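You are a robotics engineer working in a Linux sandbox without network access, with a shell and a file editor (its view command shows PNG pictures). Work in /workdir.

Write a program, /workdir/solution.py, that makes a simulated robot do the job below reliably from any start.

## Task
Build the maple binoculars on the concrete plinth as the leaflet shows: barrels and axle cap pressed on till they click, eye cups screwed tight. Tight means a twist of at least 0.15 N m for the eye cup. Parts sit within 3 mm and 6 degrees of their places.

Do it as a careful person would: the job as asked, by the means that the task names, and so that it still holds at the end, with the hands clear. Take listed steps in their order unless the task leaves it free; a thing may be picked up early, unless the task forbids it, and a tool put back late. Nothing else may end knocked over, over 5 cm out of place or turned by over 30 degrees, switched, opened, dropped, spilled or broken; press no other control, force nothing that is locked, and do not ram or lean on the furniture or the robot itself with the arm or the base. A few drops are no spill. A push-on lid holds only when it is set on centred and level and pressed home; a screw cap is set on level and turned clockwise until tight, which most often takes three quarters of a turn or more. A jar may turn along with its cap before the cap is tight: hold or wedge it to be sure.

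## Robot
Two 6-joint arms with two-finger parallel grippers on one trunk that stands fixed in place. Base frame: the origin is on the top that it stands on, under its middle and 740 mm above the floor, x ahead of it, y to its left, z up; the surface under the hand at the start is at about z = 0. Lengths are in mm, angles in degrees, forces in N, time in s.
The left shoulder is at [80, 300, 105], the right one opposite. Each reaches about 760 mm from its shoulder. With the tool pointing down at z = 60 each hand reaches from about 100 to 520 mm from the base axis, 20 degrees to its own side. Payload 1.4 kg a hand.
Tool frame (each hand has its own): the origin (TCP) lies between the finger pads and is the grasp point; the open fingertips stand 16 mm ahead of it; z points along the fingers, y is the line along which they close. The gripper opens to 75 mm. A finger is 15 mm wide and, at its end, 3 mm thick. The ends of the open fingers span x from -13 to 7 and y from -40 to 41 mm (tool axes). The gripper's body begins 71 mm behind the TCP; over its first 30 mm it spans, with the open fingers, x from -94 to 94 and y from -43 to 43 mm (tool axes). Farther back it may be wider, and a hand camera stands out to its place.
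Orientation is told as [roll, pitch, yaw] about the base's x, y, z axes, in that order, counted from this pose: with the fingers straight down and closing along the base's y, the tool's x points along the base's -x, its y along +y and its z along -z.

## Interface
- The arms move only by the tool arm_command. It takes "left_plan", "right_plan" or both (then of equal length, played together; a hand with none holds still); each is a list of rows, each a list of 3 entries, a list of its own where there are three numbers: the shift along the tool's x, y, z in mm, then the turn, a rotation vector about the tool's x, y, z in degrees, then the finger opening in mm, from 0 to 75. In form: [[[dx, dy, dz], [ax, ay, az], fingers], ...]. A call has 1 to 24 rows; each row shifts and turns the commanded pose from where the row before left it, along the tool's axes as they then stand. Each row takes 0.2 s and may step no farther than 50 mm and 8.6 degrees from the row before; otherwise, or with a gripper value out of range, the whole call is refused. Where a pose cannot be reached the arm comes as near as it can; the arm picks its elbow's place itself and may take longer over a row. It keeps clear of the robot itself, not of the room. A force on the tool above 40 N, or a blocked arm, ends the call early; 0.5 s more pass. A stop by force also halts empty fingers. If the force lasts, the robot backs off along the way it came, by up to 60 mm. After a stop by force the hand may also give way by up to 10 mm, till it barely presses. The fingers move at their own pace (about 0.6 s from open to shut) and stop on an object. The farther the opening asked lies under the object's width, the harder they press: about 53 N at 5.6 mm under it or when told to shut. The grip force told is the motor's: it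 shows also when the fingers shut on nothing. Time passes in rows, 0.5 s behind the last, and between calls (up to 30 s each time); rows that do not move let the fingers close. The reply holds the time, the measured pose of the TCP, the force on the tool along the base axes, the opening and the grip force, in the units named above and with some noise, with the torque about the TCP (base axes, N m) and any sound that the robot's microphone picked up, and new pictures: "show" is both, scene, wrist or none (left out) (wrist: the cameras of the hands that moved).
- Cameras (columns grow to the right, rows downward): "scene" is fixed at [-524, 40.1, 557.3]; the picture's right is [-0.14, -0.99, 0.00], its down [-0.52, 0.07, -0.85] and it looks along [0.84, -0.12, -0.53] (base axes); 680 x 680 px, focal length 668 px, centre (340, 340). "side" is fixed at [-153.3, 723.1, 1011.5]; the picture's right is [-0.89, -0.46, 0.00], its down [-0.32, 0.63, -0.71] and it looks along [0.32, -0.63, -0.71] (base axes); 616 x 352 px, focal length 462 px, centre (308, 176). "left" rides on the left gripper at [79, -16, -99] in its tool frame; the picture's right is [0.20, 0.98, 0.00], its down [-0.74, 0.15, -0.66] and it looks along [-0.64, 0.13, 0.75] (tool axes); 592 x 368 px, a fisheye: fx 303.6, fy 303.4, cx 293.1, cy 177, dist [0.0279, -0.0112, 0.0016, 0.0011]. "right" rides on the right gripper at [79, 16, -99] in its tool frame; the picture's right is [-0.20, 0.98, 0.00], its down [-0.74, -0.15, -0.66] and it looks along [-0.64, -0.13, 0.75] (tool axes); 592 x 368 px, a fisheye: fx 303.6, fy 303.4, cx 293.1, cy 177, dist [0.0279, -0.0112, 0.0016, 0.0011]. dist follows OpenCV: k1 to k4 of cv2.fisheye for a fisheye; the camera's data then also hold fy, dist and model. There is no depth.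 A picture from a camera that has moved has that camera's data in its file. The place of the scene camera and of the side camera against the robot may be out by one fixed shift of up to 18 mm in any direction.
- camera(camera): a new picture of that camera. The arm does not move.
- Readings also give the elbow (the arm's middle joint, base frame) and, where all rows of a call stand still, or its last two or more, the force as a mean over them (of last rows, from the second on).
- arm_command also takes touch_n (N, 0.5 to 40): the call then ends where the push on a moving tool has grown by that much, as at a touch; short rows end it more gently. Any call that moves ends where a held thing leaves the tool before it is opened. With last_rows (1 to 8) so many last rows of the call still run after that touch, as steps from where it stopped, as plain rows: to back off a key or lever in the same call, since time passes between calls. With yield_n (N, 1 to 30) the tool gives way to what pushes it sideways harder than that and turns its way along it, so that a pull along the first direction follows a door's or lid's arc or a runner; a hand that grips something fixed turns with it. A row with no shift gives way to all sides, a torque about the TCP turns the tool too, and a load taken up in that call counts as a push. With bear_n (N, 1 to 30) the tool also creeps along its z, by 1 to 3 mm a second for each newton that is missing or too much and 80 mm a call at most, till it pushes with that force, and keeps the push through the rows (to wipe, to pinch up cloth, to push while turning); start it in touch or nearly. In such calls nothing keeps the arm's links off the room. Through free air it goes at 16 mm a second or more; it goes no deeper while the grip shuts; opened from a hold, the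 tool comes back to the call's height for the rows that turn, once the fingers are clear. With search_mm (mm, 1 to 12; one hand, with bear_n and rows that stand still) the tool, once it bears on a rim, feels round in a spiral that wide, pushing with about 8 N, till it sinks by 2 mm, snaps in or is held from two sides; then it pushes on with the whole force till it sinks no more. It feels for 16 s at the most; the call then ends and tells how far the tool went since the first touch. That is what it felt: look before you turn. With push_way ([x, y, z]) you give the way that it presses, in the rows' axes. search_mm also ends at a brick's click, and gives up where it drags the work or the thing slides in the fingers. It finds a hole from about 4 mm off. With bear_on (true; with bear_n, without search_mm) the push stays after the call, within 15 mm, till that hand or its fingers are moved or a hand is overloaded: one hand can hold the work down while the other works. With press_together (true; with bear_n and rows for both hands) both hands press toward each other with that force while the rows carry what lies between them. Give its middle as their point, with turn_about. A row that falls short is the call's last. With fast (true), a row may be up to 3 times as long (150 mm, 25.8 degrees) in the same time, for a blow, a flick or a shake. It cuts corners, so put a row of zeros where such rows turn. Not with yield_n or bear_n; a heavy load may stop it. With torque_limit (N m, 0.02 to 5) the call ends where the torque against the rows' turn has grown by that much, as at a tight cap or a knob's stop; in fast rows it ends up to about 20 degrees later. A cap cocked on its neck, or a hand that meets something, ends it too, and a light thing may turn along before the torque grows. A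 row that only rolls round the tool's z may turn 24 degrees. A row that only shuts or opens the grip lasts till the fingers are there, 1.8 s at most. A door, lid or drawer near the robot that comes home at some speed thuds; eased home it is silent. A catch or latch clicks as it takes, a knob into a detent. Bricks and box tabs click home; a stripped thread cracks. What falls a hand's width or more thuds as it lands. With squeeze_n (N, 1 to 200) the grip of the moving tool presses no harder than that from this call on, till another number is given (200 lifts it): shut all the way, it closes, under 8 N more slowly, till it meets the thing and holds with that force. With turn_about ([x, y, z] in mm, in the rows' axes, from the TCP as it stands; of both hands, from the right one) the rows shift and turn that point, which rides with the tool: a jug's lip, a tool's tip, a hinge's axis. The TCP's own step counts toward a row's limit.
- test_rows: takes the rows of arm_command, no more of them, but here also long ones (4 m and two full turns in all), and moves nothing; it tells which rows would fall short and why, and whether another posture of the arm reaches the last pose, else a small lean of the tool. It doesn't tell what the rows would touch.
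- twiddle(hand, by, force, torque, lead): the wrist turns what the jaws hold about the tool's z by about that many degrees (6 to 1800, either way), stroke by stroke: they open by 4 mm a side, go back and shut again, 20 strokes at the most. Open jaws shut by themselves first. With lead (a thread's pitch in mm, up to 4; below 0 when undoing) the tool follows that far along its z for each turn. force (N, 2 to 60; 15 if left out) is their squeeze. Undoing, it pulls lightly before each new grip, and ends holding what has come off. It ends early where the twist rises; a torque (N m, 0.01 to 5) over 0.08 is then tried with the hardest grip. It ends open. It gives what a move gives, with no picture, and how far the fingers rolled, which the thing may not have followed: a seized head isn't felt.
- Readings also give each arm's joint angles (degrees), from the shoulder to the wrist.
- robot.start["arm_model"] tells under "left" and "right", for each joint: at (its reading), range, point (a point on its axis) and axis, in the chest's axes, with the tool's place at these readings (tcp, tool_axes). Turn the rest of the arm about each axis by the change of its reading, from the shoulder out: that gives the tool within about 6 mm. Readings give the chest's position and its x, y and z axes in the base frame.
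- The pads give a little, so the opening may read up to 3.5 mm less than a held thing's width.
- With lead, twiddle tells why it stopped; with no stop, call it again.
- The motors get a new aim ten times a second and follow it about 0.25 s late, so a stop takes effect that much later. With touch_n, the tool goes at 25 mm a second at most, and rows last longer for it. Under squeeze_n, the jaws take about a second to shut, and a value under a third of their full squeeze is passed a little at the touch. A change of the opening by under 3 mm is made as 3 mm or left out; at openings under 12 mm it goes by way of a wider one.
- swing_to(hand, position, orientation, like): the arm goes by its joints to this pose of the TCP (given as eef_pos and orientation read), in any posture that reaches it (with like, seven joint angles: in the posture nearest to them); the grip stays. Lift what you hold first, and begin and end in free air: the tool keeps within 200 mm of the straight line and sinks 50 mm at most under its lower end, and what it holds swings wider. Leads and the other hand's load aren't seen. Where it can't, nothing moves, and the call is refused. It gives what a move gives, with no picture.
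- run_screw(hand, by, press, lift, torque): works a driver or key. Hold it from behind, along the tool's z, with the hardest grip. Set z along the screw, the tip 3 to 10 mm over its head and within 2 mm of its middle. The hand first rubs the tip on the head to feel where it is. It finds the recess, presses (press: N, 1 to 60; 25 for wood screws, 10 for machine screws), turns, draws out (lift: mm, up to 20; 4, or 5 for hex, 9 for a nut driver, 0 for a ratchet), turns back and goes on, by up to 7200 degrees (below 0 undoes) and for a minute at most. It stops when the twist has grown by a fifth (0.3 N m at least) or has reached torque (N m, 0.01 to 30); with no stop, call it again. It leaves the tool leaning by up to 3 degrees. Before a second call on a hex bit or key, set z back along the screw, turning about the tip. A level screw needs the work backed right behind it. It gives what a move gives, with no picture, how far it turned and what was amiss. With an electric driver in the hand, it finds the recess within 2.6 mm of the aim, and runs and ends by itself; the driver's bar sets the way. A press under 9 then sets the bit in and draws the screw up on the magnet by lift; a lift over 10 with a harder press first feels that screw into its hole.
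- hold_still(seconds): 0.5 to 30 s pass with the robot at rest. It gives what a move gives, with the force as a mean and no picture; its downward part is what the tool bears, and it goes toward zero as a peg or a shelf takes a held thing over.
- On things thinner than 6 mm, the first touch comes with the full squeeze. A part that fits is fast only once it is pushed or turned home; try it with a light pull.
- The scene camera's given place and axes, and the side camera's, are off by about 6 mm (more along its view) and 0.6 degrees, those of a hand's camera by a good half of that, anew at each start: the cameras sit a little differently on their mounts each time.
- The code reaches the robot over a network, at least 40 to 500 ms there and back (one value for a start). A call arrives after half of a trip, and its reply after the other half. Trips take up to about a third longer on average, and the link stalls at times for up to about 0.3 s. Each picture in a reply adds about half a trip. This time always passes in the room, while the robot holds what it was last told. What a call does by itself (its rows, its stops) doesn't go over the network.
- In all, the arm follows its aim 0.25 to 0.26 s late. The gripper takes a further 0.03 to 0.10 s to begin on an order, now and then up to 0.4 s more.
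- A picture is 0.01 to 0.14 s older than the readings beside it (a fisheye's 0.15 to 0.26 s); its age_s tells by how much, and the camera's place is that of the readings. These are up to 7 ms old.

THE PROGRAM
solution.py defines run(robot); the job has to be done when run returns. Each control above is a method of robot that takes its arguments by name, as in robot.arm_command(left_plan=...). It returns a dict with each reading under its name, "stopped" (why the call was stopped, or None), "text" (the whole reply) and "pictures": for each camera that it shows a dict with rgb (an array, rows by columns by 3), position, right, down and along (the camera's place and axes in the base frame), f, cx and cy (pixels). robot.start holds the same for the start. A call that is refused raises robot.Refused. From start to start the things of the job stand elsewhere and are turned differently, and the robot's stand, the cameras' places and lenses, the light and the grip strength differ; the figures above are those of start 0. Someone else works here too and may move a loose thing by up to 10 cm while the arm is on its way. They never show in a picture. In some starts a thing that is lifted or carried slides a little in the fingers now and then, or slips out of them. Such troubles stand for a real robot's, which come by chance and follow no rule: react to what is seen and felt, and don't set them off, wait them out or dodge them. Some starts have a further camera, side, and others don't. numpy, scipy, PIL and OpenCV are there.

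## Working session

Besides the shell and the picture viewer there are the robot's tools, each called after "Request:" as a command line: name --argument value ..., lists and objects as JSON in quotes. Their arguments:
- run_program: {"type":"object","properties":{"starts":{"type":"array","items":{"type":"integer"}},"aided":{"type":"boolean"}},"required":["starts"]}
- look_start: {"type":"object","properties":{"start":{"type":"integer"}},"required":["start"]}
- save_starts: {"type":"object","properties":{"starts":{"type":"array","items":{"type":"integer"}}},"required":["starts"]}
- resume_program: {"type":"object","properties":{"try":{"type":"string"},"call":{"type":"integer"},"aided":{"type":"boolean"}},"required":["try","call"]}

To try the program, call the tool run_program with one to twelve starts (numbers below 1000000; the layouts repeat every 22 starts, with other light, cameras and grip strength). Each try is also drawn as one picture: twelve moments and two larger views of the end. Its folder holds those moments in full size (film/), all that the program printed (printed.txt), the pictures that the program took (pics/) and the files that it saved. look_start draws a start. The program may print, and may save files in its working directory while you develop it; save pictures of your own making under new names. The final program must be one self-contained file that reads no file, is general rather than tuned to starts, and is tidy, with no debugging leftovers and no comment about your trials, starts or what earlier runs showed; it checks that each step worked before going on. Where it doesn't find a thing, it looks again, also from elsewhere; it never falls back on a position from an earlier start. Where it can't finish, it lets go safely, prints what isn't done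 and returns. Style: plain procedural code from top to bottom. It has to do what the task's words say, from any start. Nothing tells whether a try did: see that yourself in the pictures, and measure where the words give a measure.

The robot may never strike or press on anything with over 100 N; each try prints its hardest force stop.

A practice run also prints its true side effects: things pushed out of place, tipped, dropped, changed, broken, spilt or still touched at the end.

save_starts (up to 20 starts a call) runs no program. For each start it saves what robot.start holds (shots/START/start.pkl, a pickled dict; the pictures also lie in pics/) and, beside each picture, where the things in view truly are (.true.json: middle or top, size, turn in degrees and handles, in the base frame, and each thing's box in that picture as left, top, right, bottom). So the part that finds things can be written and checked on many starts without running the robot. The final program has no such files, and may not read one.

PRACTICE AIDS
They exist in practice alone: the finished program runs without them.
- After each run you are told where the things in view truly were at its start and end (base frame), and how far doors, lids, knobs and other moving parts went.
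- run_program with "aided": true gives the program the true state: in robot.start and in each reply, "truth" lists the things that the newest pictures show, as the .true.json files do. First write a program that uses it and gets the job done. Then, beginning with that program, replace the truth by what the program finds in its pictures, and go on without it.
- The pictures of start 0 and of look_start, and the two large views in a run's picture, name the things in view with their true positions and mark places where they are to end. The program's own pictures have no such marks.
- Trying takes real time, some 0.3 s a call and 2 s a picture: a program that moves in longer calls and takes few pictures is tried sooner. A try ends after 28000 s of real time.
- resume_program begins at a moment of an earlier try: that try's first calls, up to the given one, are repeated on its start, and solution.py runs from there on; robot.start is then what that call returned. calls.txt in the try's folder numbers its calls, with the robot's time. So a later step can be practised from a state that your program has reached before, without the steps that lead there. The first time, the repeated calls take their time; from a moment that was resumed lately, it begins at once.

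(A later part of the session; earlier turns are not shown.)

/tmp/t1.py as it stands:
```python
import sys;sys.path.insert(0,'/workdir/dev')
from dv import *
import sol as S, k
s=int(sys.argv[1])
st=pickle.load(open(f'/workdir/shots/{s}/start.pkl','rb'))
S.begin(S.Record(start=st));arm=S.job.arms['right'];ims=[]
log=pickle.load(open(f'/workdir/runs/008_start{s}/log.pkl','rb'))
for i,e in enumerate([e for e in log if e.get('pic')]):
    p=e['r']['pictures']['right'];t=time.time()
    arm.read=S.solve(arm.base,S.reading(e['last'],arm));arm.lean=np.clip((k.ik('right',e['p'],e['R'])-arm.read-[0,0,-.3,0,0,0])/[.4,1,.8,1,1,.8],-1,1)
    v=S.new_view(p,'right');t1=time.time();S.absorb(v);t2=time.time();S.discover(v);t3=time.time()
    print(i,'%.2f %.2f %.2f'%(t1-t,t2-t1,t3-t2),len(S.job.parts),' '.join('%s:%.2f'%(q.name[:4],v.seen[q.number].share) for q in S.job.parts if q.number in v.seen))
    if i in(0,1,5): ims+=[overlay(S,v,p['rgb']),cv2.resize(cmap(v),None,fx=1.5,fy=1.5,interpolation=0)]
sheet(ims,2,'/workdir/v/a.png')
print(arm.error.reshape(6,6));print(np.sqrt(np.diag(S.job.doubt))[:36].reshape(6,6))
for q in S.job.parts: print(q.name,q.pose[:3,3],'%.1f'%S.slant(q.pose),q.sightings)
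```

```bash
cd /workdir; ls; wc -l src/*.py dev/*.py; cat dev/t1.py; cat dev/hooks.py
```

```text
build.py
dev
kin0.py
mp.py
pics
runs
shots
solution.py
src
start0
t.py
tl.py
v
   239 src/1_base.py
   153 src/2_arm.py
   407 src/3_see.py
   112 src/4_find.py
   283 src/5_move.py
   239 src/6_survey.py
   254 src/7_hand.py
   272 src/8_build.py
    55 src/9_run.py
    59 dev/ba.py
    55 dev/ba2.py
    14 dev/ba3.py
    17 dev/ba4.py
    38 dev/dv.py
     4 dev/ed.py
    23 dev/em.py
    19 dev/em2.py
    29 dev/em3.py
   106 dev/fit0.py
    15 dev/gr.py
    20 dev/gr2.py
    52 dev/gr3.py
   115 dev/hooks.py
     9 dev/jt.py
   106 dev/k.py
    20 dev/ov.py
    16 dev/sheet.py
  2014 dev/sol.py
    10 dev/t1.py
    14 dev/t2.py
     9 dev/t_survey.py
    12 dev/zm.py
    16 dev/zoom.py
  4806 total
def run(robot):
    import sys,time;sys.path.insert(0,'/workdir/dev');import hooks
    H=hooks.install(globals(),robot)
    begin(H.P)
    try:
        survey();job.steps=leaflet_steps(named('plinth')[0]);H.snap('survey');H.parts()
        prepare()
        for step in job.steps[:15]: carry_out(step)
    except Exception: hooks.out(hooks.traceback.format_exc());print(hooks.traceback.format_exc()[-120:])
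    H.snap('end');H.finish()
"""Development hooks: wraps functions of the solution's namespace for logging. Not part of the final program."""
import sys,pickle,time,json,os,traceback;sys.path.insert(0,'/workdir/dev')
from dv import *
import types
class NS:
    def __init__(s,g): s.__dict__=g
def out(*a): print(*a,file=open('log.txt','a'))
class Proxy:
    def __init__(s,robot): s._r=robot;s.start=robot.start;s.n=0;s.pics=0;s.clock=robot.start.get('clock',0);s.last=robot.start;s.rgb=None;s.notes=[];s.truth=None
    def __getattr__(s,name):
        f=getattr(s._r,name)
        def call(**kw):
            s.n+=1
            try: r=f(**kw)
            except Exception as e: out('   #%d %s REFUSED %s'%(s.n,name,e));s.notes.append('#%d refused %s'%(s.n,str(e)[:80]));raise
            pickle.dump((s.n,name,kw,{k:v for k,v in r.items() if k!='pictures'}),open('log.pkl','ab'))
            if 'clock' in r: s.clock=r['clock'];s.last=r
            if name=='camera': s.pics+=1;s.pic=list(r['pictures'].values())[0];s.rgb=s.pic['rgb'];s.truth=r.get('truth')
            ex=[l for l in r['text'].split('\n') if l and not l.startswith(('left_','right_','clock','chest','right joints','left joints','picture','Picture','truth'))]
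            if name not in('camera',) and (ex or r['stopped']):
                t='#%d %s %s'%(s.n,r['stopped'] or '',' | '.join(ex)[:300]);out('   !!',t)
                if 'leant' in t or r['stopped']: s.notes.append(t[:120])
            return r
        return call
SKIP=('robot',)
def install(g,robot,save=True,trace=()):
    S=NS(g);P=Proxy(robot);t0=time.time();H=types.SimpleNamespace(S=S,P=P,tag='',looks=0,verbose=True,out=out,depth=0)
    def say(*a): out('[%d]'%P.n+' '*H.depth,*a)
    H.say=say
    def snap(name):
        d={k:v for k,v in vars(S.job).items() if k not in SKIP}
        forms={id(v):k for k,v in list(S.SHAPES.items())+[(k,v) for k,v in g.items() if isinstance(v,types.SimpleNamespace) and hasattr(v,'layers')]}
        class Pk(pickle.Pickler):
            def persistent_id(s,o): return forms.get(id(o))
        os.makedirs('st',exist_ok=True);Pk(open(f'st/{P.n:04d}_{name}.pkl','wb')).dump((P.n,d))
    H.snap=snap
    def load(path):
        class Un(pickle.Unpickler):
            def persistent_load(s,k): return S.SHAPES.get(k) or g[k]
        n,d=Un(open(glob.glob('/workdir/runs/'+path+'*')[0],'rb')).load();vars(S.job).clear();vars(S.job).update(d);S.job.robot=P;P.n=n
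    H.load=load
    look=g['look']
    def look2(arm,*a,**k):
        H.looks+=1
        if save:
            pre=dict(arm=arm.name,strain=arm.strain,width=arm.width,errors={n:a_.error.copy() for n,a_ in S.job.arms.items()},doubt=S.job.doubt.astype(np.float32),call=P.n+1,
                     parts=[{**vars(p),'form':None,'holder':p.holder and p.holder.name} for p in S.job.parts],mounts={n:a_.mount for n,a_ in S.job.arms.items()})
        h=S.held_by(arm);hp=h and h.pose
        v=look(arm,*a,**k)
        if save:
            os.makedirs('ov',exist_ok=True);pre['pic']={k:x for k,x in P.pic.items() if k!='rgb'};pre['png']=cv2.imencode('.png',P.rgb)[1];pre['truth']=P.truth
            pickle.dump(pre,open('ov/%04d.pkl'%P.n,'wb'))
            im=overlay(S,v,P.rgb,1.5);cv2.putText(im,'%d %s %s'%(P.n,arm.name,H.tag),(3,14),0,.5,(0,255,255));cv2.imwrite('ov/%04d.jpg'%P.n,im,[1,90])
        t=''
        if h:
            M=np.kron(np.eye(2),S.mount(arm)[:3,:3]);t='HELD lost'
            if h.number in v.seen: t='HELD %d%% step %s'%(100*v.seen[h.number].share,M@v.seen[h.number].step)+(' SLID' if S.norm(S.gap(hp,h.pose))>1e-9 else '')
        if H.verbose: say('look',arm.name[0],len(S.job.parts),t,' '.join('%s%d:%.0f'%(q.name.split()[-1][:3],q.number,100*v.seen[q.number].share) for q in S.job.parts if q.number in v.seen and (q.built or q.number==0 or S.norm(v.seen[q.number].pose[:3,3])<200)))
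        return v
    g['look']=look2
    def parts():
        for q in sorted(S.job.parts,key=lambda q:q.name): w=S.world_pose(q);out('   ',q.number,q.name,w[:3,3],'slant %.1f'%S.slant(w),'yaw %.0f'%S.heading(w[:,2 if S.slant(w)>45 else 0]),'built'*q.built)
    H.parts=parts
    def wrap(name,before=None,after=None,snapshot=False):
        if name not in g: return
        f=g[name]
        def w(*a,**k):
            if snapshot: snap(name)
            if before: say(name,before(*a,**k))
            H.depth+=1
            try: r=f(*a,**k)
            finally: H.depth-=1
            if after: say(name,'->',after(r,*a,**k))
            return r
        g[name]=w
    H.wrap=wrap
    def rel(arm):
        p=S.held_by(arm);st=getattr(H,'step',None)
        if not p or not st: return ''
        pl,d=S.seat(st);e=S.gap(pl,S.world_pose(p));w=S.world_pose(p);A=cam_axes(arm,pl)
        return 'al/ac %s over-top %.1f over-seat %.1f tilt %s yaw %.1f F %s w %.1f'%(A@e[:2],e[2]-d,e[2],A@w[:2,2]/S.DEG,S.off_seat(p,st)[3],P.last[arm.name+'_force'],arm.width)
    def cam_axes(arm,pl):
        u=S.unit((pl-S.tool_pose(arm)@S.mount(arm))[:2,3]);return np.array([u,[-u[1],u[0]]])
    H.rel=rel
    def st(arm,step,*a,**k): H.step=step;H.tag=step.name;return step.name
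    def pk(grip):
        arm,part=grip.arm,grip.part;H.tag='pick '+part.name;H.step=None;T=part.pose@grip.tool
        return '%s %s%d at %s slant %.0f w %.0f cost %.1f tilt %.0f q %s -> %s slant %.0f q %s'%(arm.name,part.name,part.number,part.pose[:2,3].round(),S.slant(part.pose),grip.width,grip.cost,-np.arcsin(T[2,0])/S.DEG,S.solve(S.true_base(arm),T).round(),grip.goal[:3,3].round(),S.slant(grip.goal),S.solve(S.true_base(arm),grip.goal@grip.tool).round())
    wrap('pick',pk,lambda r,grip:'width %.1f in hand off plan %s'%(grip.arm.width,S.gap(S.inv(grip.tool),S.in_hand(grip.part))),True)
    wrap('move_nearer',lambda step,part:part.name,lambda r,step,part:'%s slant %.1f'%(part.pose[:3,3],S.slant(part.pose)),True)
    wrap('carry_out',lambda step:'=== %d %s cpu %.0f real %.0f'%(step.number,step.name,time.process_time(),time.time()-t0),lambda r,step:'PLACED %s %s slant %.1f'%(step.name,S.off_seat(step.part,step),S.slant(step.part.pose)),True)
    wrap('label_sign',None,lambda r,v:'%.1f'%r)
    wrap('put_on',st,None,True)
    wrap('engage',st,lambda r,arm,*a,**k:rel(arm),True)
    wrap('line_up',None,lambda r,arm,step,spin,o:'PECK want %s got %s yaw %.2f %.2f'%(*[cam_axes(arm,S.seat(step)[0])@S.seat(step)[0][:2,:2]@x[:2] for x in(o,r)],o[3],r[3]))
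    for n in('dip','slide_home','press_home'): wrap(n,None,lambda r,arm,*a,**k:rel(arm))
    f_settle=g['settle']
    def settle(arm,point,goal,weights,*a,**k):
        n=P.n;m0=S.gap(S.tool_pose(arm)@point,goal);r=f_settle(arm,point,goal,weights,*a,**k)
        say('settle %d steps'%(P.n-n),m0,'->',S.gap(S.tool_pose(arm)@point,goal),'%.1f'%r);return r
    g['settle']=settle
    f_inch=g['inch']
    def inch(arm,change,*a,**k):
        q=arm.read.copy();kk=arm.kick.copy();r=f_inch(arm,change,*a,**k)
        pickle.dump((P.n,H.tag,q,kk,change,arm.read-q,arm.lag.copy()),open('inch.pkl','ab'));return r
    g['inch']=inch
    f_amend=g['amend']
    def amend(arm,now,goal,weights):
        q=arm.read.copy();f_amend(arm,now,goal,weights)
        if H.verbose>1: say('  amend',S.gap(now,goal),'%.1f'%S.norm(weights@S.gap(now,goal)),'dq',arm.read-q)
    g['amend']=amend;H.step=None
    def finish():
        print('calls',P.n,'looks',H.looks,'real %.0f cpu %.0f'%(time.time()-t0,time.process_time()),P.notes[:8])
    H.finish=finish
    return H
```

```bash
cd /workdir; cat src/1_base.py src/2_arm.py
```

```text
"""Builds the maple binoculars on the concrete plinth, as the leaflet shows.

The hand cameras find the parts by colour and outline. Every picture is matched
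against edge models of the parts, and one Kalman filter keeps both the parts'
poses and the errors of the arms' readings. Each part is then gripped, measured
in the hand, lined up over its place, put on, and checked.

Lengths are in mm, angles in degrees, forces in N. A pose is a 4 x 4 matrix.
"""
import itertools
from types import SimpleNamespace as Record

import cv2
import numpy as np
from numpy.linalg import inv, norm
from scipy.linalg import block_diag
from scipy.spatial import ConvexHull

DEG = np.pi / 180
UP = np.array([0.0, 0.0, 1.0])
job = Record()  # all that is known about the robot and the table; filled by begin()


class Trouble(Exception):
    """A step has not worked."""


# ---------------------------------------------------------------- poses

def rotation(vector):
    return cv2.Rodrigues(np.array(vector, float) * DEG)[0]


def rotvec(matrix):
    return cv2.Rodrigues(np.ascontiguousarray(matrix[:3, :3]))[0].ravel() / DEG


def shift(x=0.0, y=0.0, z=0.0):
    pose = np.eye(4)
    pose[:3, 3] = x, y, z
    return pose


def turn(axis, angle):
    """The pose, or array of poses, turned about axis 0, 1 or 2."""
    angle = np.asarray(angle, float) * DEG
    i, j = (axis + 1) % 3, (axis + 2) % 3
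    pose = np.zeros(angle.shape + (4, 4))
    pose[..., axis, axis] = pose[..., 3, 3] = 1
    pose[..., i, i] = pose[..., j, j] = np.cos(angle)
    pose[..., j, i] = np.sin(angle)
    pose[..., i, j] = -np.sin(angle)
    return pose


def apply(pose, points):
    return points @ np.swapaxes(pose[..., :3, :3], -1, -2) + (
        pose[:3, 3] if pose.ndim == 2 else pose[..., None, :3, 3])


def nudge(pose, step):
    """The pose shifted by step[:3] and turned about its own origin by step[3:]."""
    moved = pose.copy()
    moved[:3, 3] += step[:3]
    moved[:3, :3] = rotation(step[3:]) @ pose[:3, :3]
    return moved


def gap(start, end):
    """The step that nudges start into end."""
    return np.r_[end[:3, 3] - start[:3, 3], rotvec(end[:3, :3] @ start[:3, :3].T)]


def lever(offset):
    """Maps a step of a body to the step of its point at this offset."""
    matrix = np.eye(6)
    matrix[:3, 3:] = np.cross(np.eye(3), offset).T * DEG
    return matrix


def unit(vectors):
    return vectors / (norm(vectors, axis=-1, keepdims=True) + 1e-12)


def wrap(angle, period=360):
    return (angle + period / 2) % period - period / 2


def heading(vector):
    return np.arctan2(vector[1], vector[0]) / DEG


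def slant(pose):
    """The angle between the pose's z and the vertical."""
    return np.arccos(np.clip(pose[2, 2], -1, 1)) / DEG


def grid(*axes):
    return np.stack(np.meshgrid(*axes, indexing="ij"), -1).reshape(-1, len(axes)).astype(float)


# ---------------------------------------------------------------- the shapes of the parts

AROUND = turn(2, np.arange(1, 360, 2))[:, :2, 0]


def solid(z0, z1, r0, r1=None, x=(0, 0), y=0, narrow=0.0, holes=()):
    """A layer of a part: all within a radius of a flat core, less round holes (x, radius).

    The radius goes from r0 at the bottom to r1 at the top, and loses narrow per mm of x.
    """
    return Record(z0=z0, z1=z1, r0=r0, r1=r0 if r1 is None else r1, x0=x[0], x1=x[1], y=y,
                  narrow=narrow, holes=holes)


def side_distance(layer, points):
    x, y, z = points[..., 0], np.abs(points[..., 1]), points[..., 2]
    core = np.minimum(np.maximum(x - 1.08 * layer.narrow * y, layer.x0), layer.x1)
    radius = layer.r0 - layer.narrow * (core - layer.x0)
    if layer.r1 != layer.r0:
        radius = radius + np.interp(z, [layer.z0, layer.z1], [0, layer.r1 - layer.r0])
    return np.hypot(x - core, np.maximum(y - layer.y, 0)) - radius


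def distance_to(layers, points):
    """The signed distance of points from a shape whose holes are filled."""
    nearest = np.full(points.shape[:-1], np.inf)
    for layer in layers:
        side = side_distance(layer, points)
        level = np.maximum(layer.z0 - points[..., 2], points[..., 2] - layer.z1)
        both = np.hypot(np.maximum(side, 0), np.maximum(level, 0))
        nearest = np.minimum(nearest, both + np.minimum(np.maximum(side, level), 0))
    return nearest


def filled(layers, points):
    result = np.zeros(len(points), bool)
    for layer in layers:
        inside = (side_distance(layer, points) < 0) & (points[:, 2] > layer.z0) & (points[:, 2] < layer.z1)
        for x, radius in layer.holes:
            inside &= np.hypot(points[:, 0] - x, points[:, 1]) > radius
        result |= inside
    return result


def outline(layer, radius):
    """The points of a layer's outline that face the directions AROUND."""
    x = np.where(AROUND[:, 0] > layer.narrow, layer.x1, layer.x0)
    core = np.c_[x, np.sign(AROUND[:, 1]) * layer.y]
    return core + AROUND * (radius - layer.narrow * (x - layer.x0))[:, None]


def spread(loop, z, spacing):
    """Evenly spaced points on a closed line at height z, with their tangents."""
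    loop = np.vstack([loop, loop[:1]])
    length = np.r_[0, np.cumsum(norm(np.diff(loop, axis=0), axis=1))]
    count = int(np.clip(length[-1] / spacing, 12, 110))
    at = (np.arange(count) + 0.5) * length[-1] / count
    before, after = (np.c_[np.interp(at + d, length, loop[:, 0]), np.interp(at + d, length, loop[:, 1]),
                           np.full(count, z)] for d in (-0.3, 0.3))
    return (before + after) / 2, unit(after - before) * length[-1] / count


def rims(layers):
    """Points on the edges of a shape, tangents as long as their spacing, and the way into each outer corner."""
    found = []
    for layer in layers:
        for z, radius in ((layer.z0, layer.r0), (layer.z1, layer.r1)):
            for loop in [outline(layer, radius)] + [AROUND * r + [x, 0] for x, r in layer.holes]:
                on, along = spread(loop, z, 2.5)
                ways = np.array([a * np.cross(unit(along), UP) + b * UP for a in (-1, 1) for b in (-1, 1)])
                inside = np.array([filled(layers, on + way * [0.5, 0.5, 0.1]) for way in ways])
                inward = (inside[..., None] * ways).sum(0) * (inside.sum(0) == 1)[:, None]
                found.append(np.stack([on, along, inward])[:, inside.sum(0) % 2 == 1])
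    return np.concatenate(found, 1)


def packing(layers):
    """Balls that cover a shape's surface, as rows of x, y, z and radius."""
    rows = []
    for layer in layers:
        radius = max(layer.r0, layer.r1)
        spans = ((layer.x0 - radius, layer.x1 + radius), (-layer.y - radius, layer.y + radius), (layer.z0, layer.z1))
        rows.append(grid(*[np.linspace(a + 3, b - 3, int((b - a) / 9) + 2) if b - a > 9 else [(a + b) / 2]
                           for a, b in spans]))
    centres = np.vstack(rows)
    centres = centres[np.abs(distance_to(layers, centres) + 4) < 5]
    return np.c_[centres, np.full(len(centres), 5)]


def shape(colour, layers, period=0, lying=None, rounding=0.4):
    """A kind of part. It looks alike every period degrees about its z (0: round).

    lying is its slant and the height of its origin when it rests on its side. Its edges are rounded, and
    seem to lie inside the sharp corners by rounding.
    """
    corners, tangents, inward = rims(layers)
    hulls = [np.vstack([np.c_[outline(layer, r)[::6], np.full(30, z)]
                        for z, r in ((layer.z0, layer.r0), (layer.z1, layer.r1))]) for layer in layers]
    skin = np.vstack(hulls)
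    middle = (skin.min(0) + skin.max(0)) / 2
    return Record(colour=colour, layers=layers, period=period, lying=lying, height=layers[-1].z1,
                  corner=corners, rim=corners + rounding * inward, rim_along=tangents,
                  hulls=hulls, body=[hull for hull, layer in zip(hulls, layers) if layer.r0 > 5],
                  balls=packing(layers), skin=skin, middle=middle, size=norm(skin - middle, axis=1).max())


def ring(colour, radius, height):
    return shape(colour, [solid(0, height, radius, holes=[(0, 3.8)])], lying=(90, radius))


BARREL_X, PIN_X = 52, 32  # from the middle of the plinth to a barrel and to an eyepiece pin
SHAPES = {
    "plinth": shape("concrete", [
        solid(0, 22.3, 5.4, x=(-90, 90), y=40),
        solid(22.3, 31.7, 5.4, x=(-90, 90), y=40, holes=[(-BARREL_X, 28.3), (BARREL_X, 28.3)])], period=180),
    "lens hood": shape("walnut", [
        solid(0, 25, 28, holes=[(0, 17.4)]), solid(25, 32.5, 23.5, holes=[(0, 20.9)])], lying=(90, 28)),
    "lens": shape("blue", [solid(0, 14.3, 20.5)], lying=(90, 20.5), rounding=0.8),
    "barrel": shape("maple", [
        solid(0, 15.7, 27.8, 28.3, holes=[(0, 24)]), solid(15.7, 18.2, 28.3),
        solid(18.2, 52.9, 28.3, 21.6), solid(52.9, 75, 7.9)], lying=(100.6, 31.1)),
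    "bridge": shape("walnut", [
        solid(0, 9.5, 21, x=(-BARREL_X, BARREL_X), holes=[(-BARREL_X, 8.1), (BARREL_X, 8.1)]),
        solid(9.5, 17.8, 3.9, x=(-30, -30)), solid(9.5, 17.8, 3.9, x=(30, 30)), solid(9.5, 73, 3.3)], period=180),
    "prism housing": shape("maple", [
        solid(0, 31.7, 24, x=(0, 19.7), narrow=0.37), solid(31.7, 78, 3.3, x=(20, 20))], period=360),
    "yoke": shape("walnut", [
        solid(0, 10.4, 15.1, x=(-PIN_X, PIN_X), holes=[(-PIN_X, 3.8), (0, 3.8), (PIN_X, 3.8)])], period=180),
    "focus ring": ring("walnut", 13.2, 12.5),
    "dioptre ring": ring("red", 13.2, 11.6),
    "axle cap": shape("brass", [solid(0, 10, 8.1), solid(10, 14.3, 8.1, 4.9)], lying=(90, 8)),
    "long eyepiece": ring("maple", 12.1, 25.9),
    "short eyepiece": ring("maple", 12.1, 13.7),
    "eye cup": shape("black", [
        solid(0, 11, 13, holes=[(0, 4.1)]), solid(11, 14, 13, holes=[(0, 8.4)]),
        solid(14, 17.2, 15.5, holes=[(0, 8.4)])], lying=(80.5, 13)),
}
PAIRED = ("lens hood", "lens", "barrel", "prism housing", "eye cup")


# ---------------------------------------------------------------- the arms

JOINT_AXES = (2, 1, 1, 1, 0, 2)
LINKS = [shift(), shift(20, 0, 105.1), shift(0, 0, 264), shift(-60, 0, 245.05), shift(0, 0, 74), shift()]
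TOOL = shift(44, 0, 166.3)
DOWN = turn(1, 180)
LOWEST = np.array([-148, -88, 16, -88, -88, -118])
HIGHEST = np.array([148, 118, 175, 88, 88, 118])

STIFFNESS = np.array([1.4, 1.4, 1.4, 0.175, 0.175, 0.175])  # N m for each degree that a joint trails its command
GIVE = np.array([0.35, 0.05, 0.04, 0.07, 0.11, 0.1])  # and how far the link then trails its reading

# What lies between an arm's readings and its true pose: where its base stands, the joints' zeros,
# their sag under load, a rest that is new in each picture, and how the camera sits on its mount.
ERRORS = 30
BASE, ZERO, FLEX, JITTER, MOUNT = (slice(i, i + 6) for i in range(0, ERRORS, 6))
ERROR_MEAN = np.r_[np.zeros(12), 0, 0.05, 0, 0.57, 1.0, 0, np.zeros(12)]
ERROR_SPREAD = np.array([6, 6, 6, 0.5, 0.5, 0.01,
                         1, 1, 1.5, 2.5, 2.5, 2.5,
                         0.01, 0.06, 0.1, 0.3, 0.5, 0.01,
                         0.06, 0.04, 0.05, 0.1, 0.1, 0.1,
                         2, 2, 2, 0.35, 0.35, 0.35])


def chain(base, joints):
    """The poses of the six links and of the tool, for one posture or an array of them."""
    poses = []
    for j, (link, axis) in enumerate(zip(LINKS, JOINT_AXES)):
        base = base @ link @ turn(axis, joints[..., j])
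        poses.append(base)
    return np.stack(poses + [base @ TOOL], -3)


def solve(base, tool):
    """The joint angles for a tool pose, or for an array of them; NaN where the arm is too short."""
    wrist = inv(base) @ tool @ inv(TOOL)
    x, y, z = (wrist[..., i, 3] for i in range(3))
    swivel = np.arctan2(y, x) / DEG
    hand = turn(2, -swivel) @ wrist
    pitch = np.arctan2(hand[..., 0, 2], hand[..., 2, 2]) % (2 * np.pi)
    out = np.hypot(x, y) - 20 - 74 * np.sin(pitch)
    up = z - 105.1 - 74 * np.cos(pitch)
    upper, fore = 264, np.hypot(60, 245.05)
    cosine = (out ** 2 + up ** 2 - upper ** 2 - fore ** 2) / (2 * upper * fore)
    bend = np.arccos(np.where(np.abs(cosine) <= 1, cosine, np.nan))
    shoulder = np.arctan2(out, up) - np.arctan2(fore * np.sin(bend), upper + fore * cosine)
    elbow = bend + np.arctan2(60, 245.05)
    return np.stack([swivel * DEG, shoulder, elbow, pitch - shoulder - elbow,
                     np.arcsin(-np.clip(hand[..., 1, 2], -1, 1)),
                     np.arctan2(hand[..., 1, 0], hand[..., 1, 1])], -1) / DEG


def joint_axes(poses):
    return np.stack([poses[..., j, :3, axis] for j, axis in enumerate(JOINT_AXES)], -2)


def jacobian(poses, point):
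    """How a point on the hand shifts and turns for a degree of each joint."""
    axes = joint_axes(poses)
    return np.vstack([np.cross(axes, point - poses[:6, :3, 3]).T * DEG, axes.T])


def loads(joints):
    """The torque of the arm's weight on each joint, in N m."""
    poses = chain(np.eye(4), joints)
    at = poses[..., :6, :3, 3]
    hand = (poses[..., 5, :, :] @ [8, 0, 70, 1])[..., None, :3]
    centres = np.concatenate([(at[..., :4, :] + at[..., 1:5, :]) / 2, at[..., 4:5, :], hand], -2)
    weights = 9.81 * np.array([0, 1.2, 1.0, 0.4, 0.4, 0.6])[:, None]
    carried = np.triu(np.ones((6, 6)))
    moments = carried @ (centres * weights) - at * (carried @ weights)
    return (np.cross(moments, -UP) * joint_axes(poses)).sum(-1) / 1000


def true_base(arm):
    return nudge(arm.base, arm.error[BASE])


def joint_error(arm, read):
    return arm.error[ZERO] + arm.error[FLEX] * loads(read) + arm.error[JITTER]


def posture(arm):
    """The joint angles as they truly stand."""
    return arm.read + joint_error(arm, arm.read)


def tool_pose(arm, joints=None):
    return chain(true_base(arm), posture(arm) if joints is None else joints)[..., 6, :, :]


def mount(arm):
    return nudge(arm.mount, arm.error[MOUNT])


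def slack(arm, joints):
    """How far the postures are from the nearest joint limit."""
    read = joints - arm.error[ZERO]
    return np.nan_to_num(np.minimum(read - LOWEST, HIGHEST - read).min(-1), nan=-99)


def pointing(yaw, tilt):
    """The tool with level closing line, its fingers leaning by tilt towards the heading yaw."""
    return turn(2, yaw) @ turn(1, -np.asarray(tilt)) @ DOWN


# ---------------------------------------------------------------- the shape of the hand

# Cuts through a finger: z, x of its back, and its inner and outer face counted from the half opening.
FINGER = np.array([(16, -5.5, 0, 2.7), (-10.8, -29, 1.2, 7.6), (-33, -48, 2.1, 16.7), (-58, -80, 3, 27)])
FINGER_FRONT = 7


def convex(corners):
    return Record(corners=corners, faces=np.unique(ConvexHull(corners).equations.round(4), axis=0))


def finger_piece(cuts, side):
    return convex(np.vstack([grid([back, FINGER_FRONT], [side * inner, side * outer], [z])
                             for z, back, inner, outer in cuts]))


FINGER_PIECES = [(side, finger_piece(cuts, side)) for side in (-1, 1) for cuts in (FINGER[:2], FINGER[1:])]
HAND_PIECES = FINGER_PIECES + [(0, convex(grid([-10, 14], [-66, 66], [-100, -58])))]


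def balls_along(start, end, radius, side=0, spacing=None):
    """Rows of x, y, z, radius, and the side of the finger that they move with."""
    count = int(np.ceil(norm(np.subtract(end, start)) / (spacing or radius))) + 1
    return np.c_[np.linspace(start, end, count), np.tile([radius, side], (count, 1))]


def finger_balls(side):
    rows = []
    for z in (14.6, 11, 6, 0, -7, -15, -25, -36, -48):
        back, inner, outer = (np.interp(-z, -FINGER[:, 0], FINGER[:, i]) for i in (1, 2, 3))
        radius, y = (outer - inner) / 2, side * (outer + inner) / 2
        rows.append(balls_along((back + radius, y, z), (FINGER_FRONT - radius, y, z), radius, side, 2 * radius + 1.5))
    return np.vstack(rows)


def hand_balls(camera):
    body = [balls_along((x, -42, -80), (x, 42, -80), 24, spacing=28) for x in (-72, -40, -8)]
    return np.vstack([finger_balls(-1), finger_balls(1)] + body + [
        balls_along((-44, 0, -120), (-44, 0, -166), 42), balls_along(camera, camera, 22),
        balls_along((0, camera[1], -130), (60, camera[1], -112), 14, spacing=20)])


LINK_BALLS = {1: balls_along((0, 0, 70), (0, 0, 230), 40),
              2: np.vstack([balls_along((0, 0, 0), (-55, 0, 25), 60), balls_along((-60, 0, 65), (-60, 0, 245), 40)]),
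              3: np.vstack([balls_along((0, 0, 37), (0, 0, 74), 40), balls_along((-35, 0, 74), (-60, 0, 74), 38)])}
```

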